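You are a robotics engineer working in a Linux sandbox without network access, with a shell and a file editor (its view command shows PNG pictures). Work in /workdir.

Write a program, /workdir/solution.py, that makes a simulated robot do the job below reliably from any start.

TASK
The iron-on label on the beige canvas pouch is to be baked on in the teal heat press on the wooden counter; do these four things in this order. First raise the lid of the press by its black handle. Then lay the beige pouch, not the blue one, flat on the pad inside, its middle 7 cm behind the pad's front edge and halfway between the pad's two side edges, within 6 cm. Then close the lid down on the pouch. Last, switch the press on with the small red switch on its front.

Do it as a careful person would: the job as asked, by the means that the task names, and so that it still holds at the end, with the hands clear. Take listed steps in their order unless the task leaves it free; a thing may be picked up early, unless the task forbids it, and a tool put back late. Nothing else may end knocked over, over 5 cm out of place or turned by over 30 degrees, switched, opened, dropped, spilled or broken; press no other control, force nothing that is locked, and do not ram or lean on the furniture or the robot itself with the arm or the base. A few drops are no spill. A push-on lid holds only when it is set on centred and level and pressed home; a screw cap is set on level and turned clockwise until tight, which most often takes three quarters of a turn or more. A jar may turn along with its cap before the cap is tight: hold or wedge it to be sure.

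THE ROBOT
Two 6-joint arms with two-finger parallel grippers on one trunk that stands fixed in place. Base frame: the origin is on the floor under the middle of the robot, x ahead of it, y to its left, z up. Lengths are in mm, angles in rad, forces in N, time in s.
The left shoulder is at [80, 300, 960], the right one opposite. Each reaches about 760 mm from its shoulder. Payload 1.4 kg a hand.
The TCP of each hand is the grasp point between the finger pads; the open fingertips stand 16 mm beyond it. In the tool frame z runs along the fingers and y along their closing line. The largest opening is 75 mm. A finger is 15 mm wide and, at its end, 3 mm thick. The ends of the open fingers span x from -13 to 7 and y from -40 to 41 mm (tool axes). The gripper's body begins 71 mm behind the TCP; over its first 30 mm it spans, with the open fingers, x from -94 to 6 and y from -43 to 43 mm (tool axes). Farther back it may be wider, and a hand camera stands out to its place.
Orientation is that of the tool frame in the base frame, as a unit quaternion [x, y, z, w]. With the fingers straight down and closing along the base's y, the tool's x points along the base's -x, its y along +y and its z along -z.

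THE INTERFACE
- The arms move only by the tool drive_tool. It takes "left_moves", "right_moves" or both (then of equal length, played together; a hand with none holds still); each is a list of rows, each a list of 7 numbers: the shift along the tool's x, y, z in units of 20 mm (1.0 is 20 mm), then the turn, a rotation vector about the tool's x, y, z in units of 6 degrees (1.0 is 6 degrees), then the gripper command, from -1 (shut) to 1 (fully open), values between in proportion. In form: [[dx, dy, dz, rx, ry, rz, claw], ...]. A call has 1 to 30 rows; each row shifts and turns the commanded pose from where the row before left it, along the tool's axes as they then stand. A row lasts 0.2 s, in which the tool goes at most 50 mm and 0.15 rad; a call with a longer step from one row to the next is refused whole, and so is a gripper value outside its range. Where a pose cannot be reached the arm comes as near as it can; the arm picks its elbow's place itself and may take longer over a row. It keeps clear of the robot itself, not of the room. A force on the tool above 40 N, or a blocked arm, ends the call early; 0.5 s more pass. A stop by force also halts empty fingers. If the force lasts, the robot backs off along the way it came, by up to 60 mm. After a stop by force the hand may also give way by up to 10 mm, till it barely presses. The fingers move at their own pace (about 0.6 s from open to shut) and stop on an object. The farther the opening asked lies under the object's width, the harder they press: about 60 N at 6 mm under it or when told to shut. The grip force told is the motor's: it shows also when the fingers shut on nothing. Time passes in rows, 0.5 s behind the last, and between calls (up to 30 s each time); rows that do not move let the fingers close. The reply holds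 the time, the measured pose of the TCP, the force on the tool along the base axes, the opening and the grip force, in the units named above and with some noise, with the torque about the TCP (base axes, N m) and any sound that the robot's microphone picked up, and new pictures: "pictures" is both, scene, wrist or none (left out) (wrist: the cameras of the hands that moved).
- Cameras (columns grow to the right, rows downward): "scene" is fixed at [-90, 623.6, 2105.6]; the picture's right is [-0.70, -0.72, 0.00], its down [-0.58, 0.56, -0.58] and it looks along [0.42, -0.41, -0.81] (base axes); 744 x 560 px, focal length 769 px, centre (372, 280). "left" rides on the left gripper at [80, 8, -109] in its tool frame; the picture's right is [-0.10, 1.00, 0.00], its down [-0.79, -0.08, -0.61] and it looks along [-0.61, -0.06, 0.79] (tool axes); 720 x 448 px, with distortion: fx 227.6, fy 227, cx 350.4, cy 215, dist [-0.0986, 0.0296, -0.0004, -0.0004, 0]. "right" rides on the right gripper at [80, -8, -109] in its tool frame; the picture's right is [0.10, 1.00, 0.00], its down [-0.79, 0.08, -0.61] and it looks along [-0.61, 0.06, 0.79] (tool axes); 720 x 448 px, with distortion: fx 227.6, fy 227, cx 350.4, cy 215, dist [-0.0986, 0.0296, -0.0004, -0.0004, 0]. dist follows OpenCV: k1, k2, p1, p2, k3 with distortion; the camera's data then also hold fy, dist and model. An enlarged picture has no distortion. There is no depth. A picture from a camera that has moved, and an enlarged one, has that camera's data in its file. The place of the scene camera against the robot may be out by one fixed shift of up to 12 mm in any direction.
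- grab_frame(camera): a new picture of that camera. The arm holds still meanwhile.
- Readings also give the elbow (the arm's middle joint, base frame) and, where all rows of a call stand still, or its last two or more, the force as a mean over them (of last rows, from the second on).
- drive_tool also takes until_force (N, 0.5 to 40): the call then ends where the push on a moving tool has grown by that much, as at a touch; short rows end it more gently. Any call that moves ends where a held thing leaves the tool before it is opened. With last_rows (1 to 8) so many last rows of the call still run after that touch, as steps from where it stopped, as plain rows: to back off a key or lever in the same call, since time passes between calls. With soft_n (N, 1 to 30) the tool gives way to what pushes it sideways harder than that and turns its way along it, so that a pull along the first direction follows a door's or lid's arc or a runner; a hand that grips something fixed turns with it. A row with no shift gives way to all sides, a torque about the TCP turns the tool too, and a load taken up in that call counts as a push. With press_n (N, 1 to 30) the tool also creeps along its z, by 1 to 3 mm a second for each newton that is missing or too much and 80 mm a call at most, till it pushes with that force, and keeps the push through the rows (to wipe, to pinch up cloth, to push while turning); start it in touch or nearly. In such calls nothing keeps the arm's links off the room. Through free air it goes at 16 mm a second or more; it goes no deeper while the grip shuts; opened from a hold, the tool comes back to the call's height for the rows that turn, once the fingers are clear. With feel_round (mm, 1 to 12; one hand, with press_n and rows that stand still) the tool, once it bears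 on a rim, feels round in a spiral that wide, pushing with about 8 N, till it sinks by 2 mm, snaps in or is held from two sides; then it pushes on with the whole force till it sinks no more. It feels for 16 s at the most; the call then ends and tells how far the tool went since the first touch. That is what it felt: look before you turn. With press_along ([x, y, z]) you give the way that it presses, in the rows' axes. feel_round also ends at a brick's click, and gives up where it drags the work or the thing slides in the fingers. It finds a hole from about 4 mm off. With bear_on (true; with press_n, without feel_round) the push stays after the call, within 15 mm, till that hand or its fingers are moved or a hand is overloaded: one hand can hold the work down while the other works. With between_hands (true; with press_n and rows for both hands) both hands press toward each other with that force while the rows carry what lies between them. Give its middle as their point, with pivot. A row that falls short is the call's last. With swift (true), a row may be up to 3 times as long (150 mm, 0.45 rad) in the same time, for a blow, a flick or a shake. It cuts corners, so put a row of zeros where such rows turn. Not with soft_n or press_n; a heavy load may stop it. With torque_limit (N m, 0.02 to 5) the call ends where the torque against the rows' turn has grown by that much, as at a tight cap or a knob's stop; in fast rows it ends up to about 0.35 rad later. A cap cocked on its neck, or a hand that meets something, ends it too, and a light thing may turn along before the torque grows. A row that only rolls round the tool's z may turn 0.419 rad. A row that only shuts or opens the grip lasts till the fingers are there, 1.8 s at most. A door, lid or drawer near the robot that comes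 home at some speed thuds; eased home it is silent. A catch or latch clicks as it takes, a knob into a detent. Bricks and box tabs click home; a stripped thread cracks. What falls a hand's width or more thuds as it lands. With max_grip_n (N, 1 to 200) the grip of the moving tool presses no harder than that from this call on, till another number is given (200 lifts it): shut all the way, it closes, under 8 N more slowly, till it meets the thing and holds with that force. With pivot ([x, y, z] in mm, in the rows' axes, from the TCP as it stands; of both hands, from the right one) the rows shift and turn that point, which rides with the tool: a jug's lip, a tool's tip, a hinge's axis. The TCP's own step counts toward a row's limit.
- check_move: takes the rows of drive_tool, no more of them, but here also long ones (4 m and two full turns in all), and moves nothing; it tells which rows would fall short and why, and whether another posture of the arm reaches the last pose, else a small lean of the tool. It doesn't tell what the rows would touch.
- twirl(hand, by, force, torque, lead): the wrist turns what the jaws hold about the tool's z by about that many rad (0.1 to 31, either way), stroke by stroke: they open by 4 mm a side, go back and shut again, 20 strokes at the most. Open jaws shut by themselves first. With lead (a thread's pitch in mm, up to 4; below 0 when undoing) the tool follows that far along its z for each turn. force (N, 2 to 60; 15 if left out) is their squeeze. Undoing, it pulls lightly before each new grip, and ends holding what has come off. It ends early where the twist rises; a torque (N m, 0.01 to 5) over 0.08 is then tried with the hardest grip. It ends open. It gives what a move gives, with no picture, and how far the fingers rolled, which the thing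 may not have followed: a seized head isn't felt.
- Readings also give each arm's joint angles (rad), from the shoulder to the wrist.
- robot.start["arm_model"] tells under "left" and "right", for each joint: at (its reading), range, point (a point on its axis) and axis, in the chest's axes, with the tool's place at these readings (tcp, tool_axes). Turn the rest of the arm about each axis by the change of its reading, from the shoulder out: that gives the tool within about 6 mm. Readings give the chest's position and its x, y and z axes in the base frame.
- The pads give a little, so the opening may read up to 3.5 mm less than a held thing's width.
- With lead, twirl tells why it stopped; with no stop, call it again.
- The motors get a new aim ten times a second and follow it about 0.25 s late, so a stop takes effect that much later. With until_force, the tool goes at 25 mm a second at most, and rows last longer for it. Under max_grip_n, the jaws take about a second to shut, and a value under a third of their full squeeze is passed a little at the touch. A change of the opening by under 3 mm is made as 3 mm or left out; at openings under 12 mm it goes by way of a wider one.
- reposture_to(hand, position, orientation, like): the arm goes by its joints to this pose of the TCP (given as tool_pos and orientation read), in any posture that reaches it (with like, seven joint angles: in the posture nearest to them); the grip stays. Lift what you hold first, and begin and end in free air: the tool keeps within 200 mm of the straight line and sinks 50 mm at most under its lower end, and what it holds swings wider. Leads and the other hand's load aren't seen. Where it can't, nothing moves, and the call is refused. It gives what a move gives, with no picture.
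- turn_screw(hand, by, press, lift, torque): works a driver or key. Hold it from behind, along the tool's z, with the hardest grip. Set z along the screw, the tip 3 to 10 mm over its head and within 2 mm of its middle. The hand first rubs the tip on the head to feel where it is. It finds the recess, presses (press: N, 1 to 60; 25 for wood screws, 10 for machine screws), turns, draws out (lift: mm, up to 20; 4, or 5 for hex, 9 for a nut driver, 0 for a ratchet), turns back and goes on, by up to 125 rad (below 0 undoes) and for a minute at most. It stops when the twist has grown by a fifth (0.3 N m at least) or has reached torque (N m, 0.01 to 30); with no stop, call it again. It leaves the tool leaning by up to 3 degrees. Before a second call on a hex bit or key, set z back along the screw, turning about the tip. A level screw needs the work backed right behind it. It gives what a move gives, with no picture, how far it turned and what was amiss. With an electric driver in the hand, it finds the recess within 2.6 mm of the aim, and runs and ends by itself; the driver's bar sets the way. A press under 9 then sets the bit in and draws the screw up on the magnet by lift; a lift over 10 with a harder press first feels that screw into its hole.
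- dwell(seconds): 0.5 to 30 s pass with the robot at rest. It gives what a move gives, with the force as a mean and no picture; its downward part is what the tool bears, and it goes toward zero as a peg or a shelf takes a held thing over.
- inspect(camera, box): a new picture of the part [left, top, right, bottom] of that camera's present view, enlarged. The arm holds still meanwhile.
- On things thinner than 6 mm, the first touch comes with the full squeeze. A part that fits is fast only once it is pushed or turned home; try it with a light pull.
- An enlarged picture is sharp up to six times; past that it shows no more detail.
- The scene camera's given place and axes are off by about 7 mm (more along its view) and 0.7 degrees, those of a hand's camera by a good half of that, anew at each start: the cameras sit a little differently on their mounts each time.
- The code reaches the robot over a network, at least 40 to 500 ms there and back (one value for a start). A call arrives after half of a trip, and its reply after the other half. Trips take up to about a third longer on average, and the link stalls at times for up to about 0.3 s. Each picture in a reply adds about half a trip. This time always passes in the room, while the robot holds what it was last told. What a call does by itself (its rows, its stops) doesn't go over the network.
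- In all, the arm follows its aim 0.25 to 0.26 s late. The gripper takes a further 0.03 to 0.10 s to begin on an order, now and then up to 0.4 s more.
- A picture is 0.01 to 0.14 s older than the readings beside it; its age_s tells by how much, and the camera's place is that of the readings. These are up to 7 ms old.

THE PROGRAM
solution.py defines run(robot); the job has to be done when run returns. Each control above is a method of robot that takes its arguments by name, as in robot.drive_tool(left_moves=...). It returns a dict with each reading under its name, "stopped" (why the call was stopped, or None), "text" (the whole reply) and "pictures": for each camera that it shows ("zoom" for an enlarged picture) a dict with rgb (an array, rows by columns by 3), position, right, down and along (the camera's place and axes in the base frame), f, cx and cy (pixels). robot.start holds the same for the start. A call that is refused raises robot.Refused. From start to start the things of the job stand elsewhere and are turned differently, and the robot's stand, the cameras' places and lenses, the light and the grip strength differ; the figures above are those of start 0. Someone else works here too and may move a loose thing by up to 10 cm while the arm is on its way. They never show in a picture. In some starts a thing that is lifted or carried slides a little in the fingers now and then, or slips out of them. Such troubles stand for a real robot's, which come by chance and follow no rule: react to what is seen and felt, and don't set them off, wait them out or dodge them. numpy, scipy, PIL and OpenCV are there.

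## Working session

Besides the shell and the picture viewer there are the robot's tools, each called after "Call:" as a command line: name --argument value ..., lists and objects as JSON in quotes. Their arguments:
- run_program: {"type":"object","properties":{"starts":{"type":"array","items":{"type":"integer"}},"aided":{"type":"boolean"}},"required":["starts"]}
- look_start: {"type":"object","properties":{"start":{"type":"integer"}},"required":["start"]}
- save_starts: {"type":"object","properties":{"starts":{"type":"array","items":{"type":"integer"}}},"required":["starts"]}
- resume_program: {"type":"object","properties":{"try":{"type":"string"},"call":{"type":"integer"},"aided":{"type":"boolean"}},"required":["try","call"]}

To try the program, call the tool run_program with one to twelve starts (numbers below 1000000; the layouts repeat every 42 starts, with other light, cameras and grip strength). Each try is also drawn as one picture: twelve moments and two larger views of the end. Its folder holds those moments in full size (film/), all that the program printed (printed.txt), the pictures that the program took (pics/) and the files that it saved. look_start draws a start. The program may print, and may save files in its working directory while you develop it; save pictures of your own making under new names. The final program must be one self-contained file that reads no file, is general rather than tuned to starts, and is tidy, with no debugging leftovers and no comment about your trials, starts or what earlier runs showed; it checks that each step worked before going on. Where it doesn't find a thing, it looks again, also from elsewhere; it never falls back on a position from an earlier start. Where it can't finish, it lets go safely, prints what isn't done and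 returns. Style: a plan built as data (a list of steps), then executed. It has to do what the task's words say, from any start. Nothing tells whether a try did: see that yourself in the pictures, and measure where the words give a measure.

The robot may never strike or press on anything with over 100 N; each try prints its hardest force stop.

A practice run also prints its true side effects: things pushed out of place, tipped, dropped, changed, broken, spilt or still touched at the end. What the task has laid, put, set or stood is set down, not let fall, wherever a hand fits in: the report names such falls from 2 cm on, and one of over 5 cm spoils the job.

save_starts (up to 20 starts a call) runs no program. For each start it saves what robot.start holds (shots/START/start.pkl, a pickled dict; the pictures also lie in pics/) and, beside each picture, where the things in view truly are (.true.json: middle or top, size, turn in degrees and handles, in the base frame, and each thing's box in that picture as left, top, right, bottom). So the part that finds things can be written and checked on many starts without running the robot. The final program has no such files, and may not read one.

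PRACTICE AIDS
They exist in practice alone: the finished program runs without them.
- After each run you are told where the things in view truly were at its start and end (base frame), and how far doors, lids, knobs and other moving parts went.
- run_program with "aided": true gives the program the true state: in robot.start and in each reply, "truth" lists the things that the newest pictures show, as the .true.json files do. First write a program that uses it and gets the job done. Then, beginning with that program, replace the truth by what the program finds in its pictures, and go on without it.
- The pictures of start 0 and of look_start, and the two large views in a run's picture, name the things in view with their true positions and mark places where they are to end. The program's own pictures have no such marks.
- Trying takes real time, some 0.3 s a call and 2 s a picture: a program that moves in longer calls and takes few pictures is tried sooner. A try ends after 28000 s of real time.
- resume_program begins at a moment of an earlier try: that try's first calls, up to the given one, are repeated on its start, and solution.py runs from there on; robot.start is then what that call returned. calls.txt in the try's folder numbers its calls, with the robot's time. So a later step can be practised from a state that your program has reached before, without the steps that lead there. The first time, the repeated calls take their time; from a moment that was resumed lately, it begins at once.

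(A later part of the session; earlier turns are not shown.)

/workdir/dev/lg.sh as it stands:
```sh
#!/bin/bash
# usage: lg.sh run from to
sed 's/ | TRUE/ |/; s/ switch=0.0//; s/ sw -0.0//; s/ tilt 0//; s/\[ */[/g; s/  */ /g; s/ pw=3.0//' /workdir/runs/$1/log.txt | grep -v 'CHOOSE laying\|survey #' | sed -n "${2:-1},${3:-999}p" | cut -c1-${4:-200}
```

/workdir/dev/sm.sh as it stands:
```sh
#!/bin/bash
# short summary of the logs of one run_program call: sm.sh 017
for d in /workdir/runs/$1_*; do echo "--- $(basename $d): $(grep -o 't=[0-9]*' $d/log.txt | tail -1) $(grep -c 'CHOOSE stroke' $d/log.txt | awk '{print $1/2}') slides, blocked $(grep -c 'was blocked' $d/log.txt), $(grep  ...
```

Call:
run_program --starts '[6,10,11,12,13,14,15,16,17,18,19,20]' --aided true

```text
start 6: the program ran to its end; ended at 291 s after 135 calls; force stops 0; side effects: none; picture: runs/020_start6/film.png
truly, at the start (base frame, mm): heat press lid middle [706.0, 200.0, 957.0], turned to -0.0 degrees (shut 0.0, open 55.0); canvas pouch middle [660.0, -93.0, 853.0], turned 75.0 degrees; heat press power switch middle [539.0, 80.0, 874.0], turned to -0.0 degrees (shut 0.0, open 40.0); heat press heat dial middle [540.0, 150.0, 882.0], turned to 0.0 degrees (shut 0.0, open 180.0); tumble dryer start button middle [504.0, 465.0, 760.0], slid to -0.0 (shut 0.0, open 2.0); creased cotton square middle [680.0, -460.0, 865.0], its own corners [[552.0, -335.0, 867.0], [551.0, -583.0, 864.0], [809.0, -582.0, 865.0], [810.0, -335.0, 864.0]], 99% lying open; wool pressing mat middle [680.0, -460.0, 856.0], turned -90.0 degrees; tumble dryer power button middle [504.0, 570.0, 760.0], slid to -0.0 (shut 0.0, open 2.0); mug middle [650.0, 520.0, 897.0], turned -90.0 degrees
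truly, at the end (base frame, mm): heat press lid middle [706.0, 200.0, 958.0], turned to 0.2 degrees (shut 0.0, open 55.0); canvas pouch middle [618.0, 200.0, 928.0], turned 99.0 degrees; heat press power switch middle [539.0, 80.0, 882.0], turned to 40.0 degrees (shut 0.0, open 40.0); tumble dryer program dial middle [496.0, 725.0, 776.0], turned to -0.0 degrees (shut 0.0, open 315.0); mug middle [650.0, 520.0, 897.0], turned -90.0 degrees
truly, parts that move: heat press lid turns from 0 (shut) to 55 (open) degrees: -0 at the start, -0 to 52.8 on the way, 0.2 at the end; heat press power switch turns from 0 (shut) to 40 (open) degrees: -0 at the start, -0 to 40 on the way, 40 at the end; heat press heat dial turns from 0 (shut) to 180 (open) degrees: 0 at the start, 0 to 0 on the way, 0 at the end; tumble dryer start button slides from 0 (shut) to 2 (open) mm: -0 at the start, -0 to -0 on the way, -0 at the end; tumble dryer power button slides from 0 (shut) to 2 (open) mm: -0 at the start, -0 to -0 on the way, -0 at the end; pressing bench top left drawer slides from 0 (shut) to 353 (open) mm: 0 at the start, 0 to 0 on the way, 0 at the end; tumble dryer program dial turns from 0 (shut) to 315 (open) degrees: -0 at the start, -0 to -0 on the way, -0 at the end
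all steps are done

start 10: the program ran to its end; ended at 252 s after 112 calls; force stops 0; side effects: none; picture: runs/020_start10/film.png
truly, at the start (base frame, mm): heat press lid middle [706.0, 150.0, 957.0], turned to -0.0 degrees (shut 0.0, open 55.0); canvas pouch middle [590.0, -159.0, 853.0], turned -18.0 degrees; heat press power switch middle [539.0, 30.0, 874.0], turned to -0.0 degrees (shut 0.0, open 40.0); tumble dryer start button middle [504.0, 415.0, 760.0], slid to -0.0 (shut 0.0, open 2.0); heat press heat dial middle [540.0, 100.0, 882.0], turned to 0.0 degrees (shut 0.0, open 180.0); tumble dryer power button middle [504.0, 520.0, 760.0], slid to -0.0 (shut 0.0, open 2.0); mug middle [650.0, 470.0, 897.0], turned -90.0 degrees; creased cotton square middle [680.0, -510.0, 865.0], its own corners [[552.0, -385.0, 867.0], [551.0, -633.0, 864.0], [809.0, -632.0, 865.0], [810.0, -385.0, 864.0]], 99% lying open; wool pressing mat middle [680.0, -510.0, 856.0], turned -90.0 degrees; heat press middle [755.0, 150.0, 910.0], turned -90.0 degrees; tumble dryer program dial middle [496.0, 675.0, 776.0], turned to -0.0 degrees (shut 0.0, open 315.0); kettle switch middle [803.0, 483.0, 888.0], turned to 0.0 degrees (shut 0.0, open 14.0)
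truly, at the end (base frame, mm): heat press lid middle [706.0, 150.0, 958.0], turned to 0.3 degrees (shut 0.0, open 55.0); canvas pouch middle [637.0, 149.0, 928.0], turned -4.0 degrees; heat press power switch middle [539.0, 30.0, 882.0], turned to 40.0 degrees (shut 0.0, open 40.0); tumble dryer program dial middle [496.0, 675.0, 776.0], turned to -0.0 degrees (shut 0.0, open 315.0); tumble dryer start button middle [504.0, 415.0, 760.0], slid to -0.0 (shut 0.0, open 2.0); mug middle [650.0, 470.0, 897.0], turned -90.0 degrees
truly, parts that move: heat press lid turns from 0 (shut) to 55 (open) degrees: -0 at the start, -0 to 51.5 on the way, 0.3 at the end; heat press power switch turns from 0 (shut) to 40 (open) degrees: -0 at the start, -0 to 40 on the way, 40 at the end; tumble dryer start button slides from 0 (shut) to 2 (open) mm: -0 at the start, -0 to -0 on the way, -0 at the end; heat press heat dial turns from 0 (shut) to 180 (open) degrees: 0 at the start, 0 to 0 on the way, 0 at the end; tumble dryer power button slides from 0 (shut) to 2 (open) mm: -0 at the start, -0 to -0 on the way, -0 at the end; tumble dryer program dial turns from 0 (shut) to 315 (open) degrees: -0 at the start, -0 to -0 on the way, -0 at the end; kettle switch turns from 0 (shut) to 14 (open) degrees: 0 at the start, 0 to 0 on the way, 0 at the end; pressing bench top left drawer slides from 0 (shut) to 353 (open) mm: 0 at the start, 0 to 0 on the way, 0 at the end
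all steps are done

start 11: the program ran to its end; ended at 248 s after 137 calls; force stops 0; side effects: none; picture: runs/020_start11/film.png
truly, at the start (base frame, mm): heat press lid middle [706.0, 200.0, 957.0], turned to -0.0 degrees (shut 0.0, open 55.0); canvas pouch middle [621.0, -115.0, 853.0], turned -4.0 degrees; heat press power switch middle [539.0, 80.0, 874.0], turned to -0.0 degrees (shut 0.0, open 40.0); heat press heat dial middle [540.0, 150.0, 882.0], turned to 0.0 degrees (shut 0.0, open 180.0); tumble dryer start button middle [504.0, 465.0, 760.0], slid to -0.0 (shut 0.0, open 2.0); creased cotton square middle [680.0, -460.0, 865.0], its own corners [[552.0, -335.0, 867.0], [551.0, -583.0, 864.0], [809.0, -582.0, 865.0], [810.0, -335.0, 864.0]], 99% lying open; wool pressing mat middle [680.0, -460.0, 856.0], turned -90.0 degrees; tumble dryer power button middle [504.0, 570.0, 760.0], slid to -0.0 (shut 0.0, open 2.0); mug middle [650.0, 520.0, 897.0], turned -90.0 degrees
truly, at the end (base frame, mm): heat press lid middle [706.0, 200.0, 958.0], turned to 0.2 degrees (shut 0.0, open 55.0); canvas pouch middle [617.0, 200.0, 928.0], turned 43.0 degrees; heat press power switch middle [539.0, 80.0, 882.0], turned to 40.0 degrees (shut 0.0, open 40.0); tumble dryer start button middle [504.0, 465.0, 760.0], slid to -0.0 (shut 0.0, open 2.0)
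truly, parts that move: heat press lid turns from 0 (shut) to 55 (open) degrees: -0 at the start, -0 to 50.4 on the way, 0.2 at the end; heat press power switch turns from 0 (shut) to 40 (open) degrees: -0 at the start, -0 to 40 on the way, 40 at the end; heat press heat dial turns from 0 (shut) to 180 (open) degrees: 0 at the start, 0 to 0 on the way, 0 at the end; tumble dryer start button slides from 0 (shut) to 2 (open) mm: -0 at the start, -0 to -0 on the way, -0 at the end; tumble dryer power button slides from 0 (shut) to 2 (open) mm: -0 at the start, -0 to -0 on the way, -0 at the end; pressing bench top left drawer slides from 0 (shut) to 353 (open) mm: 0 at the start, 0 to 0 on the way, 0 at the end; kettle switch turns from 0 (shut) to 14 (open) degrees: 0 at the start, 0 to 0 on the way, 0 at the end
lay the beige pouch on the pad: the pouch has been moved; looking again
all steps are done

start 12: the program ran to its end; ended at 230 s after 105 calls; force stops 0; side effects: none; picture: runs/020_start12/film.png
truly, at the start (base frame, mm): heat press lid middle [706.0, 200.0, 957.0], turned to -0.0 degrees (shut 0.0, open 55.0); canvas pouch middle [601.0, -87.0, 853.0], turned -82.0 degrees; heat press power switch middle [539.0, 80.0, 874.0], turned to -0.0 degrees (shut 0.0, open 40.0); heat press heat dial middle [540.0, 150.0, 882.0], turned to 0.0 degrees (shut 0.0, open 180.0); tumble dryer start button middle [504.0, 465.0, 760.0], slid to -0.0 (shut 0.0, open 2.0); tumble dryer power button middle [504.0, 570.0, 760.0], slid to -0.0 (shut 0.0, open 2.0); creased cotton square middle [680.0, -460.0, 865.0], its own corners [[552.0, -335.0, 867.0], [551.0, -583.0, 864.0], [809.0, -582.0, 865.0], [810.0, -335.0, 864.0]], 99% lying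 open; wool pressing mat middle [680.0, -460.0, 856.0], turned -90.0 degrees; mug middle [650.0, 520.0, 897.0], turned -90.0 degrees; heat press middle [755.0, 200.0, 910.0], turned -90.0 degrees; tumble dryer program dial middle [496.0, 725.0, 776.0], turned to -0.0 degrees (shut 0.0, open 315.0)
truly, at the end (base frame, mm): heat press lid middle [706.0, 200.0, 958.0], turned to 0.3 degrees (shut 0.0, open 55.0); canvas pouch middle [627.0, 199.0, 928.0], turned -47.0 degrees; heat press power switch middle [539.0, 80.0, 882.0], turned to 40.0 degrees (shut 0.0, open 40.0)
truly, parts that move: heat press lid turns from 0 (shut) to 55 (open) degrees: -0 at the start, -0 to 50.9 on the way, 0.3 at the end; heat press power switch turns from 0 (shut) to 40 (open) degrees: -0 at the start, -0 to 40 on the way, 40 at the end; heat press heat dial turns from 0 (shut) to 180 (open) degrees: 0 at the start, 0 to 0 on the way, 0 at the end; tumble dryer start button slides from 0 (shut) to 2 (open) mm: -0 at the start, -0 to -0 on the way, -0 at the end; tumble dryer power button slides from 0 (shut) to 2 (open) mm: -0 at the start, -0 to -0 on the way, -0 at the end; tumble dryer program dial turns from 0 (shut) to 315 (open) degrees: -0 at the start, -0 to -0 on the way, -0 at the end; pressing bench top left drawer slides from 0 (shut) to 353 (open) mm: 0 at the start, 0 to 0 on the way, 0 at the end; kettle switch turns from 0 (shut) to 14 (open) degrees: 0 at the start, 0 to 0 on the way, 0 at the end
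all steps are done

start 13: the program ran to its end; ended at 255 s after 141 calls; force stops 0; side effects: none; picture: runs/020_start13/film.png
truly, at the start (base frame, mm): heat press lid middle [706.0, 250.0, 957.0], turned to -0.0 degrees (shut 0.0, open 55.0); canvas pouch middle [586.0, -34.0, 853.0], turned -152.0 degrees; heat press power switch middle [539.0, 130.0, 874.0], turned to -0.0 degrees (shut 0.0, open 40.0); heat press heat dial middle [540.0, 200.0, 882.0], turned to 0.0 degrees (shut 0.0, open 180.0); creased cotton square middle [680.0, -410.0, 865.0], its own corners [[552.0, -285.0, 867.0], [551.0, -533.0, 864.0], [809.0, -532.0, 865.0], [810.0, -285.0, 864.0]], 99% lying open; wool pressing mat middle [680.0, -410.0, 856.0], turned -90.0 degrees; tumble dryer start button middle [504.0, 515.0, 760.0], slid to -0.0 (shut 0.0, open 2.0); tumble dryer power button middle [504.0, 620.0, 760.0], slid to -0.0 (shut 0.0, open 2.0); mug middle [650.0, 570.0, 897.0], turned -90.0 degrees
truly, at the end (base frame, mm): heat press lid middle [706.0, 250.0, 958.0], turned to 0.2 degrees (shut 0.0, open 55.0); canvas pouch middle [632.0, 271.0, 928.0], turned -105.0 degrees; heat press power switch middle [539.0, 130.0, 882.0], turned to 40.0 degrees (shut 0.0, open 40.0)
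truly, parts that move: heat press lid turns from 0 (shut) to 55 (open) degrees: -0 at the start, -0 to 51.7 on the way, 0.2 at the end; heat press power switch turns from 0 (shut) to 40 (open) degrees: -0 at the start, -0 to 40 on the way, 40 at the end; heat press heat dial turns from 0 (shut) to 180 (open) degrees: 0 at the start, 0 to 0 on the way, 0 at the end; tumble dryer start button slides from 0 (shut) to 2 (open) mm: -0 at the start, -0 to -0 on the way, -0 at the end; tumble dryer power button slides from 0 (shut) to 2 (open) mm: -0 at the start, -0 to -0 on the way, -0 at the end; pressing bench top left drawer slides from 0 (shut) to 353 (open) mm: 0 at the start, 0 to 0 on the way, 0 at the end; kettle switch turns from 0 (shut) to 14 (open) degrees: 0 at the start, 0 to 0 on the way, 0 at the end
all steps are done

start 14: the program ran to its end; ended at 254 s after 145 calls; force stops 0; side effects: none; picture: runs/020_start14/film.png
truly, at the start (base frame, mm): heat press lid middle [706.0, 200.0, 957.0], turned to -0.0 degrees (shut 0.0, open 55.0); canvas pouch middle [648.0, -95.0, 853.0], turned -37.0 degrees; heat press power switch middle [539.0, 80.0, 874.0], turned to -0.0 degrees (shut 0.0, open 40.0); heat press heat dial middle [540.0, 150.0, 882.0], turned to 0.0 degrees (shut 0.0, open 180.0); tumble dryer start button middle [504.0, 465.0, 760.0], slid to -0.0 (shut 0.0, open 2.0); creased cotton square middle [680.0, -460.0, 865.0], its own corners [[552.0, -335.0, 867.0], [551.0, -583.0, 864.0], [809.0, -582.0, 865.0], [810.0, -335.0, 864.0]], 99% lying open; wool pressing mat middle [680.0, -460.0, 856.0], turned -90.0 degrees; tumble dryer power button middle [504.0, 570.0, 760.0], slid to -0.0 (shut 0.0, open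 2.0); mug middle [650.0, 520.0, 897.0], turned -90.0 degrees
truly, at the end (base frame, mm): heat press lid middle [706.0, 200.0, 958.0], turned to 0.2 degrees (shut 0.0, open 55.0); canvas pouch middle [637.0, 197.0, 928.0], turned -13.0 degrees; heat press power switch middle [539.0, 80.0, 882.0], turned to 40.0 degrees (shut 0.0, open 40.0); tumble dryer power button middle [504.0, 570.0, 760.0], slid to -0.0 (shut 0.0, open 2.0); tumble dryer start button middle [504.0, 465.0, 760.0], slid to -0.0 (shut 0.0, open 2.0)
truly, parts that move: heat press lid turns from 0 (shut) to 55 (open) degrees: -0 at the start, -0 to 51.4 on the way, 0.2 at the end; heat press power switch turns from 0 (shut) to 40 (open) degrees: -0 at the start, -0 to 40 on the way, 40 at the end; heat press heat dial turns from 0 (shut) to 180 (open) degrees: 0 at the start, 0 to 0 on the way, 0 at the end; tumble dryer start button slides from 0 (shut) to 2 (open) mm: -0 at the start, -0 to -0 on the way, -0 at the end; tumble dryer power button slides from 0 (shut) to 2 (open) mm: -0 at the start, -0 to -0 on the way, -0 at the end; pressing bench top left drawer slides from 0 (shut) to 353 (open) mm: 0 at the start, 0 to 0 on the way, 0 at the end; tumble dryer program dial turns from 0 (shut) to 315 (open) degrees: -0 at the start, -0 to -0 on the way, -0 at the end; kettle switch turns from 0 (shut) to 14 (open) degrees: 0 at the start, 0 to 0 on the way, 0 at the end
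all steps are done

start 15: the program ran to its end; ended at 283 s after 144 calls; force stops 0; side effects: none; picture: runs/020_start15/film.png
truly, at the start (base frame, mm): heat press lid middle [706.0, 150.0, 957.0], turned to -0.0 degrees (shut 0.0, open 55.0); canvas pouch middle [646.0, -137.0, 853.0], turned 16.0 degrees; heat press power switch middle [539.0, 30.0, 874.0], turned to -0.0 degrees (shut 0.0, open 40.0); tumble dryer start button middle [504.0, 415.0, 760.0], slid to -0.0 (shut 0.0, open 2.0); heat press heat dial middle [540.0, 100.0, 882.0], turned to 0.0 degrees (shut 0.0, open 180.0); tumble dryer power button middle [504.0, 520.0, 760.0], slid to -0.0 (shut 0.0, open 2.0); mug middle [650.0, 470.0, 897.0], turned -90.0 degrees; creased cotton square middle [680.0, -510.0, 865.0], its own corners [[552.0, -385.0, 867.0], [551.0, -633.0, 864.0], [809.0, -632.0, 865.0], [810.0, -385.0, 864.0]], 99% lying open; wool pressing mat middle [680.0, -510.0, 856.0], turned -90.0 degrees; heat press middle [755.0, 150.0, 910.0], turned -90.0 degrees; tumble dryer program dial middle [496.0, 675.0, 776.0], turned to -0.0 degrees (shut 0.0, open 315.0); kettle switch middle [803.0, 483.0, 888.0], turned to 0.0 degrees (shut 0.0, open 14.0)
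truly, at the end (base frame, mm): heat press lid middle [706.0, 150.0, 958.0], turned to 0.3 degrees (shut 0.0, open 55.0); canvas pouch middle [650.0, 162.0, 928.0], turned 54.0 degrees; heat press power switch middle [539.0, 30.0, 882.0], turned to 40.0 degrees (shut 0.0, open 40.0); tumble dryer power button middle [504.0, 520.0, 760.0], slid to -0.0 (shut 0.0, open 2.0); tumble dryer program dial middle [496.0, 675.0, 776.0], turned to -0.0 degrees (shut 0.0, open 315.0)
truly, parts that move: heat press lid turns from 0 (shut) to 55 (open) degrees: -0 at the start, -0 to 50.2 on the way, 0.3 at the end; heat press power switch turns from 0 (shut) to 40 (open) degrees: -0 at the start, -0 to 40 on the way, 40 at the end; tumble dryer start button slides from 0 (shut) to 2 (open) mm: -0 at the start, -0 to -0 on the way, -0 at the end; heat press heat dial turns from 0 (shut) to 180 (open) degrees: 0 at the start, 0 to 0 on the way, 0 at the end; tumble dryer power button slides from 0 (shut) to 2 (open) mm: -0 at the start, -0 to -0 on the way, -0 at the end; tumble dryer program dial turns from 0 (shut) to 315 (open) degrees: -0 at the start, -0 to -0 on the way, -0 at the end; kettle switch turns from 0 (shut) to 14 (open) degrees: 0 at the start, 0 to 0 on the way, 0 at the end; pressing bench top left drawer slides from 0 (shut) to 353 (open) mm: 0 at the start, 0 to 0 on the way, 0 at the end
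all steps are done

start 16: the program ran to its end; ended at 297 s after 133 calls; force stops 0; side effects: none; picture: runs/020_start16/film.png
truly, at the start (base frame, mm): heat press lid middle [706.0, 200.0, 957.0], turned to -0.0 degrees (shut 0.0, open 55.0); canvas pouch middle [611.0, -100.0, 853.0], turned -59.0 degrees; heat press power switch middle [539.0, 80.0, 874.0], turned to -0.0 degrees (shut 0.0, open 40.0); heat press heat dial middle [540.0, 150.0, 882.0], turned to 0.0 degrees (shut 0.0, open 180.0); tumble dryer start button middle [504.0, 465.0, 760.0], slid to -0.0 (shut 0.0, open 2.0); creased cotton square middle [680.0, -460.0, 865.0], its own corners [[552.0, -335.0, 867.0], [551.0, -583.0, 864.0], [809.0, -582.0, 865.0], [810.0, -335.0, 864.0]], 99% lying open; wool pressing mat middle [680.0, -460.0, 856.0], turned -90.0 degrees; tumble dryer power button middle [504.0, 570.0, 760.0], slid to -0.0 (shut 0.0, open 2.0); mug middle [650.0, 520.0, 897.0], turned -90.0 degrees
truly, at the end (base frame, mm): heat press lid middle [706.0, 200.0, 958.0], turned to 0.3 degrees (shut 0.0, open 55.0); canvas pouch middle [637.0, 203.0, 928.0], turned -25.0 degrees; heat press power switch middle [539.0, 80.0, 882.0], turned to 40.0 degrees (shut 0.0, open 40.0); tumble dryer start button middle [504.0, 465.0, 760.0], slid to -0.0 (shut 0.0, open 2.0)
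truly, parts that move: heat press lid turns from 0 (shut) to 55 (open) degrees: -0 at the start, -0 to 51 on the way, 0.3 at the end; heat press power switch turns from 0 (shut) to 40 (open) degrees: -0 at the start, -0 to 40 on the way, 40 at the end; heat press heat dial turns from 0 (shut) to 180 (open) degrees: 0 at the start, 0 to 0 on the way, 0 at the end; tumble dryer start button slides from 0 (shut) to 2 (open) mm: -0 at the start, -0 to -0 on the way, -0 at the end; tumble dryer power button slides from 0 (shut) to 2 (open) mm: -0 at the start, -0 to -0 on the way, -0 at the end; pressing bench top left drawer slides from 0 (shut) to 353 (open) mm: 0 at the start, 0 to 0 on the way, 0 at the end; kettle switch turns from 0 (shut) to 14 (open) degrees: 0 at the start, 0 to 0 on the way, 0 at the end
lay the beige pouch on the pad: the pouch is not between the fingers; looking again
all steps are done

start 17: the program ran to its end; ended at 215 s after 112 calls; force stops 0; side effects: none; picture: runs/020_start17/film.png
truly, at the start (base frame, mm): heat press lid middle [706.0, 250.0, 957.0], turned to -0.0 degrees (shut 0.0, open 55.0); canvas pouch middle [632.0, -52.0, 853.0], turned 173.0 degrees; heat press power switch middle [539.0, 130.0, 874.0], turned to -0.0 degrees (shut 0.0, open 40.0); heat press heat dial middle [540.0, 200.0, 882.0], turned to 0.0 degrees (shut 0.0, open 180.0); creased cotton square middle [680.0, -410.0, 865.0], its own corners [[552.0, -285.0, 867.0], [551.0, -533.0, 864.0], [809.0, -532.0, 865.0], [810.0, -285.0, 864.0]], 99% lying open; wool pressing mat middle [680.0, -410.0, 856.0], turned -90.0 degrees; tumble dryer start button middle [504.0, 515.0, 760.0], slid to -0.0 (shut 0.0, open 2.0);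 tumble dryer power button middle [504.0, 620.0, 760.0], slid to -0.0 (shut 0.0, open 2.0); mug middle [650.0, 570.0, 897.0], turned -90.0 degrees
truly, at the end (base frame, mm): heat press lid middle [706.0, 250.0, 958.0], turned to 0.2 degrees (shut 0.0, open 55.0); canvas pouch middle [628.0, 255.0, 928.0], turned -158.0 degrees; heat press power switch middle [539.0, 130.0, 882.0], turned to 40.0 degrees (shut 0.0, open 40.0); tumble dryer start button middle [504.0, 515.0, 760.0], slid to -0.0 (shut 0.0, open 2.0)
truly, parts that move: heat press lid turns from 0 (shut) to 55 (open) degrees: -0 at the start, -0 to 51.6 on the way, 0.2 at the end; heat press power switch turns from 0 (shut) to 40 (open) degrees: -0 at the start, -0 to 40 on the way, 40 at the end; heat press heat dial turns from 0 (shut) to 180 (open) degrees: 0 at the start, 0 to 0 on the way, 0 at the end; tumble dryer start button slides from 0 (shut) to 2 (open) mm: -0 at the start, -0 to -0 on the way, -0 at the end; tumble dryer power button slides from 0 (shut) to 2 (open) mm: -0 at the start, -0 to -0 on the way, -0 at the end; pressing bench top left drawer slides from 0 (shut) to 353 (open) mm: 0 at the start, 0 to 0 on the way, 0 at the end; kettle switch turns from 0 (shut) to 14 (open) degrees: 0 at the start, 0 to 0 on the way, 0 at the end
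lay the beige pouch on the pad: the pouch has been moved; looking again
all steps are done

start 18: the program ran to its end; ended at 210 s after 107 calls; force stops 0; side effects: none; picture: runs/020_start18/film.png
truly, at the start (base frame, mm): heat press lid middle [706.0, 200.0, 957.0], turned to -0.0 degrees (shut 0.0, open 55.0); canvas pouch middle [620.0, -120.0, 853.0], turned 100.0 degrees; heat press power switch middle [539.0, 80.0, 874.0], turned to -0.0 degrees (shut 0.0, open 40.0); heat press heat dial middle [540.0, 150.0, 882.0], turned to 0.0 degrees (shut 0.0, open 180.0); tumble dryer start button middle [504.0, 465.0, 760.0], slid to -0.0 (shut 0.0, open 2.0); creased cotton square middle [680.0, -460.0, 865.0], its own corners [[552.0, -335.0, 867.0], [551.0, -583.0, 864.0], [809.0, -582.0, 865.0], [810.0, -335.0, 864.0]], 99% lying open; wool pressing mat middle [680.0, -460.0, 856.0], turned -90.0 degrees; tumble dryer power button middle [504.0, 570.0, 760.0], slid to -0.0 (shut 0.0, open 2.0); mug middle [650.0, 520.0, 897.0], turned -90.0 degrees
truly, at the end (base frame, mm): heat press lid middle [706.0, 200.0, 958.0], turned to 0.3 degrees (shut 0.0, open 55.0); canvas pouch middle [630.0, 197.0, 928.0], turned 135.0 degrees; heat press power switch middle [539.0, 80.0, 882.0], turned to 40.0 degrees (shut 0.0, open 40.0); tumble dryer start button middle [504.0, 465.0, 760.0], slid to -0.0 (shut 0.0, open 2.0); tumble dryer program dial middle [496.0, 725.0, 776.0], turned to -0.0 degrees (shut 0.0, open 315.0)
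truly, parts that move: heat press lid turns from 0 (shut) to 55 (open) degrees: -0 at the start, -0 to 51.8 on the way, 0.3 at the end; heat press power switch turns from 0 (shut) to 40 (open) degrees: -0 at the start, -0 to 40 on the way, 40 at the end; heat press heat dial turns from 0 (shut) to 180 (open) degrees: 0 at the start, 0 to 0 on the way, 0 at the end; tumble dryer start button slides from 0 (shut) to 2 (open) mm: -0 at the start, -0 to -0 on the way, -0 at the end; tumble dryer power button slides from 0 (shut) to 2 (open) mm: -0 at the start, -0 to -0 on the way, -0 at the end; pressing bench top left drawer slides from 0 (shut) to 353 (open) mm: 0 at the start, 0 to 0 on the way, 0 at the end; tumble dryer program dial turns from 0 (shut) to 315 (open) degrees: -0 at the start, -0 to -0 on the way, -0 at the end; kettle switch turns from 0 (shut) to 14 (open) degrees: 0 at the start, 0 to 0 on the way, 0 at the end
all steps are done

start 19: the program ran to its end; ended at 260 s after 112 calls; force stops 0; side effects: none; picture: runs/020_start19/film.png
truly, at the start (base frame, mm): heat press lid middle [706.0, 200.0, 957.0], turned to -0.0 degrees (shut 0.0, open 55.0); canvas pouch middle [571.0, -112.0, 853.0], turned -75.0 degrees; heat press power switch middle [539.0, 80.0, 874.0], turned to -0.0 degrees (shut 0.0, open 40.0); heat press heat dial middle [540.0, 150.0, 882.0], turned to 0.0 degrees (shut 0.0, open 180.0); tumble dryer start button middle [504.0, 465.0, 760.0], slid to -0.0 (shut 0.0, open 2.0); creased cotton square middle [680.0, -460.0, 865.0], its own corners [[552.0, -335.0, 867.0], [551.0, -583.0, 864.0], [809.0, -582.0, 865.0], [810.0, -335.0, 864.0]], 99% lying open; wool pressing mat middle [680.0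, -460.0, 856.0], turned -90.0 degrees; tumble dryer power button middle [504.0, 570.0, 760.0], slid to -0.0 (shut 0.0, open 2.0); mug middle [650.0, 520.0, 897.0], turned -90.0 degrees
truly, at the end (base frame, mm): heat press lid middle [706.0, 200.0, 958.0], turned to 0.3 degrees (shut 0.0, open 55.0); canvas pouch middle [643.0, 197.0, 928.0], turned -40.0 degrees; heat press power switch middle [539.0, 80.0, 882.0], turned to 40.0 degrees (shut 0.0, open 40.0); tumble dryer start button middle [504.0, 465.0, 760.0], slid to -0.0 (shut 0.0, open 2.0); tumble dryer program dial middle [496.0, 725.0, 776.0], turned to -0.0 degrees (shut 0.0, open 315.0)
truly, parts that move: heat press lid turns from 0 (shut) to 55 (open) degrees: -0 at the start, -0 to 52 on the way, 0.3 at the end; heat press power switch turns from 0 (shut) to 40 (open) degrees: -0 at the start, -0 to 40 on the way, 40 at the end; heat press heat dial turns from 0 (shut) to 180 (open) degrees: 0 at the start, 0 to 0 on the way, 0 at the end; tumble dryer start button slides from 0 (shut) to 2 (open) mm: -0 at the start, -0 to -0 on the way, -0 at the end; tumble dryer power button slides from 0 (shut) to 2 (open) mm: -0 at the start, -0 to -0 on the way, -0 at the end; pressing bench top left drawer slides from 0 (shut) to 353 (open) mm: 0 at the start, 0 to 0 on the way, 0 at the end; tumble dryer program dial turns from 0 (shut) to 315 (open) degrees: -0 at the start, -0 to -0 on the way, -0 at the end; kettle switch turns from 0 (shut) to 14 (open) degrees: 0 at the start, 0 to 0 on the way, 0 at the end
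all steps are done

start 20: the program ran to its end; ended at 202 s after 105 calls; force stops 0; side effects: none; picture: runs/020_start20/film.png
truly, at the start (base frame, mm): heat press lid middle [706.0, 200.0, 957.0], turned to -0.0 degrees (shut 0.0, open 55.0); canvas pouch middle [586.0, -92.0, 853.0], turned -16.0 degrees; heat press power switch middle [539.0, 80.0, 874.0], turned to -0.0 degrees (shut 0.0, open 40.0); heat press heat dial middle [540.0, 150.0, 882.0], turned to 0.0 degrees (shut 0.0, open 180.0); tumble dryer start button middle [504.0, 465.0, 760.0], slid to -0.0 (shut 0.0, open 2.0); creased cotton square middle [680.0, -460.0, 865.0], its own corners [[552.0, -335.0, 867.0], [551.0, -583.0, 864.0], [809.0, -582.0, 865.0], [810.0, -335.0, 864.0]], 99% lying open; wool pressing mat middle [680.0, -460.0, 856.0], turned -90.0 degrees; tumble dryer power button middle [504.0, 570.0, 760.0], slid to -0.0 (shut 0.0, open 2.0); mug middle [650.0, 520.0, 897.0], turned -90.0 degrees
truly, at the end (base frame, mm): heat press lid middle [706.0, 200.0, 958.0], turned to 0.2 degrees (shut 0.0, open 55.0); canvas pouch middle [627.0, 201.0, 928.0], turned 9.0 degrees; heat press power switch middle [539.0, 80.0, 882.0], turned to 40.0 degrees (shut 0.0, open 40.0); tumble dryer start button middle [504.0, 465.0, 760.0], slid to -0.0 (shut 0.0, open 2.0); tumble dryer program dial middle [496.0, 725.0, 776.0], turned to -0.0 degrees (shut 0.0, open 315.0); mug middle [650.0, 520.0, 897.0], turned -90.0 degrees
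truly, parts that move: heat press lid turns from 0 (shut) to 55 (open) degrees: -0 at the start, -0 to 52.2 on the way, 0.2 at the end; heat press power switch turns from 0 (shut) to 40 (open) degrees: -0 at the start, -0 to 40 on the way, 40 at the end; heat press heat dial turns from 0 (shut) to 180 (open) degrees: 0 at the start, 0 to 0 on the way, 0 at the end; tumble dryer start button slides from 0 (shut) to 2 (open) mm: -0 at the start, -0 to -0 on the way, -0 at the end; tumble dryer power button slides from 0 (shut) to 2 (open) mm: -0 at the start, -0 to -0 on the way, -0 at the end; pressing bench top left drawer slides from 0 (shut) to 353 (open) mm: 0 at the start, 0 to 0 on the way, 0 at the end; kettle switch turns from 0 (shut) to 14 (open) degrees: 0 at the start, 0 to 0 on the way, 0 at the end; tumble dryer program dial turns from 0 (shut) to 315 (open) degrees: -0 at the start, -0 to -0 on the way, -0 at the end
all steps are done
```

```bash
cd /workdir; dev/sm.sh 020; dev/lg.sh 020_start16 1 999 230 | sed 's/| lid [-0-9.]*/|/; s/ F \[.*\] m / m /' | sed -n 24,75p | cut -c1-190
```

```text
--- 020_start10: t=251 1 slides, blocked 2, pouch [87. -1. 78.] yaw 176 tilt 0 TRUE lid 0.3 sw 40.0
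     #84 ["left hand out of reach, approached as far as the arm can: row 1 (row 1: the arm can't take that pose from this posture; short by 0.0 mm and 0.07 rad)"]
--- 020_start11: t=248 3 slides, blocked 2, pouch [67.  0. 78.] yaw 43 tilt 0 TRUE lid 0.2 sw 40.0
!!! lay the beige pouch on the pad: the pouch has been moved; looking again
--- 020_start12: t=229 1 slides, blocked 2, pouch [77. -1. 78.] yaw 133 tilt 0 TRUE lid 0.3 sw 40.0
--- 020_start13: t=255 4 slides, blocked 2, pouch [82. 21. 78.] yaw 75 tilt 0 TRUE lid 0.2 sw 40.0
--- 020_start14: t=254 3 slides, blocked 2, pouch [87. -3. 78.] yaw 167 tilt 0 TRUE lid 0.2 sw 40.0
--- 020_start15: t=283 3 slides, blocked 2, pouch [100.  12.  78.] yaw 54 tilt 0 TRUE lid 0.3 sw 40.0
--- 020_start16: t=296 2 slides, blocked 2, pouch [87.  3. 78.] yaw 155 tilt 0 TRUE lid 0.3 sw 40.0
!!! lay the beige pouch on the pad: the pouch is not between the fingers; looking again
--- 020_start17: t=215 2 slides, blocked 1, pouch [78.  5. 78.] yaw 22 tilt 0 TRUE lid 0.2 sw 40.0
!!! lay the beige pouch on the pad: the pouch has been moved; looking again
--- 020_start18: t=210 1 slides, blocked 1, pouch [80. -3. 78.] yaw 135 tilt 0 TRUE lid 0.3 sw 40.0
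--- 020_start19: t=259 1 slides, blocked 1, pouch [93. -3. 78.] yaw 140 tilt 0 TRUE lid 0.3 sw 40.0
--- 020_start20: t=202 1 slides, blocked 2, pouch [77.  1. 78.] yaw 9 tilt 0 TRUE lid 0.2 sw 40.0
--- 020_start6: t=290 3 slides, blocked 2, pouch [68.  0. 78.] yaw 99 tilt 0 TRUE lid 0.2 sw 40.0
     #115 ["left hand out of reach, approached as far as the arm can: row 1 (row 1: the arm can't take that pose from this posture; short by 0.0 mm and 0.07 rad)"]
CHOOSE pinch_from 8.68 ((-24.8 -315.7 3.0) right -1 -15 4 15) base 7.15 margin 0.26 cpu 0.6
CHOOSE stroke 1.28 (right -1 0 55) base 0.06 margin 0.44 cpu 0.1
 SETTLE #25 left dt 4.1 moved [0.3 0.3 -0.4] [0.1 0.1 -0.1] dj [0. 0.1 0.1 0. -0.1 0. ] fk-read [-0.2 0.6 0.8] [-0. -0.1 0.1]
 #26 l t=65 foll/travel p [-320.5 325. 249.1] err [-1.7 -1.3 0.9] [0.4 -0.4 -0.1] w 56.2 m 0.92 | pouch [61. -300. 3.] yaw 121
 #27 r t=71 foll/travel p [-4.4 -302. 151.7] err [0.7 1. -1.3] [0. 0.6 -0.2] w 0.0 m 0.40 | pouch [61. -300. 3.] yaw 121
LOOK #29 right d [7.9 14.4 18.8 -1.1 -2.3 1.5] tot [7.9 14.4 18.8] [-1.1 -2.3 1.5] good 181/189 label 40/40 lid=50.7 pu=61.4 pv=-301.0 pyaw=120.8 | pouch [61. -300. 3.] yaw 121
CHOOSE stroke 0.09 (right -1 0 55) base 0.06 margin 0.58 cpu 0.0
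 #30 r t=76 foll/reach p [53.5 -302.5 49.9] err [1.3 1.5 -1.2] [-0. 0.3 -0.1] w 0.0 m 0.51 | pouch [61. -300. 3.] yaw 121
LOOK #32 right d [1. -0.9 0.2 -0.3 -0.1 0.3] tot [8.9 13.5 19. ] [-1.5 -2.4 1.8] good 155/162 label 30/30 lid=50.9 pu=61.7 pv=-301.2 pyaw=120.9 | pouch [61. -300. 3.] yaw 121
 #33 r t=79 foll/reach p [54.3 -303.9 35.7] err [1.7 0.3 4.5] [0.6 -0.2 -0.2] w 0.0 m 0.58 | pouch [61. -300. 3.] yaw 121
 #34 r t=80 foll/reach p [52.6 -303.2 29. ] err [-0. 1. -2.2] [0.2 0.2 -0.1] w 0.0 m 0.59 | pouch [61. -300. 3.] yaw 121
 #36 r t=89 foll/slide_ p [-33.8 -319.3 46.7] err [0.2 -0.6 0.5] [-0.2 0.1 -0.4] w 0.0 m 1.02 | pouch [-18. -310. 3.] yaw 120
 #37 r t=90 foll/slide_ p [-90.2 -317.9 156.4] err [1.1 0.8 3.3] [0.2 0.1 -0. ] w 0.0 m 0.72 | pouch [-18. -310. 3.] yaw 120
LOOK #39 right d [-0.2 3.8 -0.5 0.6 0.3 -0.4] tot [8.8 17.3 18.5] [-0.9 -2.1 1.4] good 184/192 label 40/40 lid=51.0 pu=-17.2 pv=-309.3 pyaw=119.9 | pouch [-18. -310. 3.] yaw 120
CHOOSE pinch_from 4.91 (None right -1 -15 4 30) base 3.23 margin 0.23 cpu 0.5
CHOOSE pinch 4.91 (right -1 -15 4 30) base 3.23 margin 0.23 cpu 0.1
 #40 r t=99 foll/travel p [-141.6 -267.8 139.5] err [0.3 -0.1 -0.9] [-0.4 0.5 -0.4] w 40.0 m 0.25 | pouch [-18. -310. 3.] yaw 120
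LOOK #42 right d [-7.6 -0.6 -0.9 -0.8 1.1 -2.4] tot [1.2 16.7 17.6] [-1.7 -0.9 -1. ] good 128/152 label 40/40 lid=50.8 pu=-16.7 pv=-309.5 pyaw=119.9 | pouch [-18. -310. 3.] yaw 120
CHOOSE pinch 3.41 (right -1 -15 4 30) base 3.23 margin 0.28 cpu 0.1
 #43 r t=103 foll/reach p [-153. -266.2 84.5] err [-0.7 -1.1 -1.6] [-0.9 0.7 0.1] w 40.0 m 0.28 | pouch [-18. -310. 3.] yaw 120
LOOK #45 right d [-0.3 -1.1 1. -0. -0.1 -0.1] tot [0.9 15.7 18.6] [-1.7 -1. -1.1] good 107/152 label 40/40 lid=50.7 pu=-16.5 pv=-309.7 pyaw=120.0 | pouch [-18. -310. 3.] yaw 120
 #46 r t=108 foll/reach p [-151.2 -262.9 7.1] err [0.9 2.5 0.2] [0.7 -0. 0.1] w 40.0 m 0.29 | pouch [45. -307. 3.] yaw 121
 #47 r t=109 foll/reach p [-152. -265.7 5.9] err [0.1 -0.4 -1. ] [-0.5 0.5 -0.3] w 40.0 m 0.28 | pouch [45. -307. 3.] yaw 121
 #48 r t=111 foll/reach p [-97.6 -278.3 3. ] err [1.1 1.4 -0. ] [-0.1 0.6 -0.1] w 40.0 m 0.32 | pouch [45. -307. 3.] yaw 121
 #49 r t=113 foll/reach p [-98.6 -277.5 20.3] err [0. 2.1 3. ] [0.3 -0.1 0.1] w 40.0 m 0.33 | pouch [45. -307. 3.] yaw 121
 #50 r t=114 foll/reach p [-98.5 -279.9 18.7] err [0.1 -0.3 1.4] [0. 0.2 -0.2] w 40.0 m 0.33 | pouch [45. -307. 3.] yaw 121
 #51 r t=116 grip/carry_ p [-98.5 -280. 18.6] err [0. 0. 0.] [0. 0. 0.] w 0.0 m 0.33 | pouch [45. -307. 3.] yaw 121
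!!! lay the beige pouch on the pad: the pouch is not between the fingers; looking again
 #52 r t=117 grip/let_go p [-98.6 -280.3 18.4] err [0. 0. 0.] [0. 0. 0.] w 40.0 m 0.33 | pouch [45. -307. 3.] yaw 121
 #53 r t=119 let_/clear_ p [-152.5 -265.8 23. ] err [-0.4 0.2 0.7] [0. 0.6 0.2] w 40.0 m 0.29 | pouch [45. -307. 3.] yaw 121
 #55 r t=128 foll/travel p [-307.3 -731.5 252.7] err [0.1 -1.6 -1.7] [0.6 0.7 -0.3] w 40.0 m 0.92 | pouch [45. -307. 3.] yaw 121
CHOOSE pinch_from 8.45 ((-24.8 -315.8 3.0) right -1 -15 4 30) base 7.02 margin 0.28 cpu 0.6
CHOOSE stroke 1.28 (right -1 0 45) base 0.06 margin 0.87 cpu 0.1
 #57 r t=136 foll/travel p [-35.8 -309.2 138.2] err [0.8 0.7 -1.8] [0.3 0.5 -0.1] w 0.0 m 0.94 | pouch [45. -307. 3.] yaw 121
LOOK #59 right d [6.7 -0.7 3.1 0.3 -0.9 2.1] tot [7.6 14.9 21.7] [-1.4 -1.9 1. ] good 216/230 label 40/40 lid=51.2 pu=45.7 pv=-306.8 pyaw=121.0 | pouch [45. -307. 3.] yaw 121
CHOOSE stroke 0.07 (right -1 0 45) base 0.06 margin 0.91 cpu 0.0
 #60 r t=140 foll/reach p [35.6 -309. 50. ] err [1.2 0.8 0.6] [0.3 0.3 0.2] w 0.0 m 0.91 | pouch [45. -307. 3.] yaw 121
LOOK #62 right d [-0.5 -0.9 -0.8 -0.4 -0.3 0.4] tot [7.1 14. 20.9] [-1.8 -2.3 1.4] good 150/155 label 29/29 lid=50.7 pu=46.0 pv=-307.6 pyaw=121.3 | pouch [45. -307. 3.] yaw 121
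 #63 r t=143 foll/reach p [35.1 -307.8 29.5] err [0.4 2.8 0.2] [0.2 0.1 0.3] w 0.0 m 0.93 | pouch [45. -307. 3.] yaw 121
 #64 r t=145 foll/reach p [35. -310.8 28.4] err [0.3 -0.2 -0.9] [0.2 0.1 -0. ] w 0.0 m 0.93 | pouch [45. -307. 3.] yaw 121
 #65 r t=151 foll/slide_ p [-35.3 -319.3 46.2] err [0.9 -0.5 1.9] [-0.2 -0. -0.5] w 0.0 m 0.99 | pouch [-18. -311. 3.] yaw 120
 #66 r t=153 foll/slide_ p [-106. -318.7 142.6] err [0.8 0.1 2.6] [0.4 0.3 -0.3] w 0.0 m 1.04 | pouch [-18. -311. 3.] yaw 120
LOOK #68 right d [0. 2.8 -0.8 0.6 0.4 -0.4] tot [7.1 16.8 20.1] [-1.2 -1.9 1.1] good 204/219 label 40/40 lid=51.1 pu=-17.5 pv=-310.9 pyaw=120.0 | pouch [-18. -311. 3.] yaw 120
CHOOSE pinch_from 4.75 (None right -1 -15 4 30) base 3.19 margin 0.24 cpu 0.5
CHOOSE pinch 5.02 (right -1 -15 4 15) base 3.70 margin 0.28 cpu 0.2
 #69 r t=161 foll/travel p [-142.2 -284. 141.5] err [-0.3 0.3 1.5] [-0.2 0.6 -0.4] w 40.0 m 0.28 | pouch [-18. -311. 3.] yaw 120
LOOK #71 right d [-6.6 -0.4 -1.8 -0.5 1. -2.1] tot [0.5 16.4 18.2] [-1.7 -0.9 -1. ] good 126/148 label 40/40 lid=50.9 pu=-17.1 pv=-311.0 pyaw=120.0 | pouch [-18. -311. 3.] yaw 120
CHOOSE pinch 3.74 (right -1 -15 4 30) base 3.19 margin 0.29 cpu 0.1
 #72 r t=165 foll/reach p [-154.9 -267.4 84. ] err [-2.5 -0.8 -2.1] [-1.3 1.2 0.4] w 40.0 m 0.29 | pouch [-18. -311. 3.] yaw 120
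 #73 r t=166 foll/reach p [-151.4 -266. 84.9] err [1. 0.6 -1.2] [-0.7 0.5 -0.1] w 40.0 m 0.29 | pouch [-18. -311. 3.] yaw 120
LOOK #75 right d [-1.4 1.9 0.3 -0. -0. 0.1] tot [-0.9 18.3 18.6] [-1.8 -1. -0.9] good 104/154 label 37/40 lid=50.7 pu=-17.5 pv=-310.6 pyaw=120.0 | pouch [-18. -311. 3.] yaw 120
 #76 r t=171 foll/reach p [-151.8 -265.7 7.3] err [0.9 0.4 0.4] [-0.4 0.5 -0.2] w 40.0 m 0.29 | pouch [-18. -311. 3.] yaw 120
```

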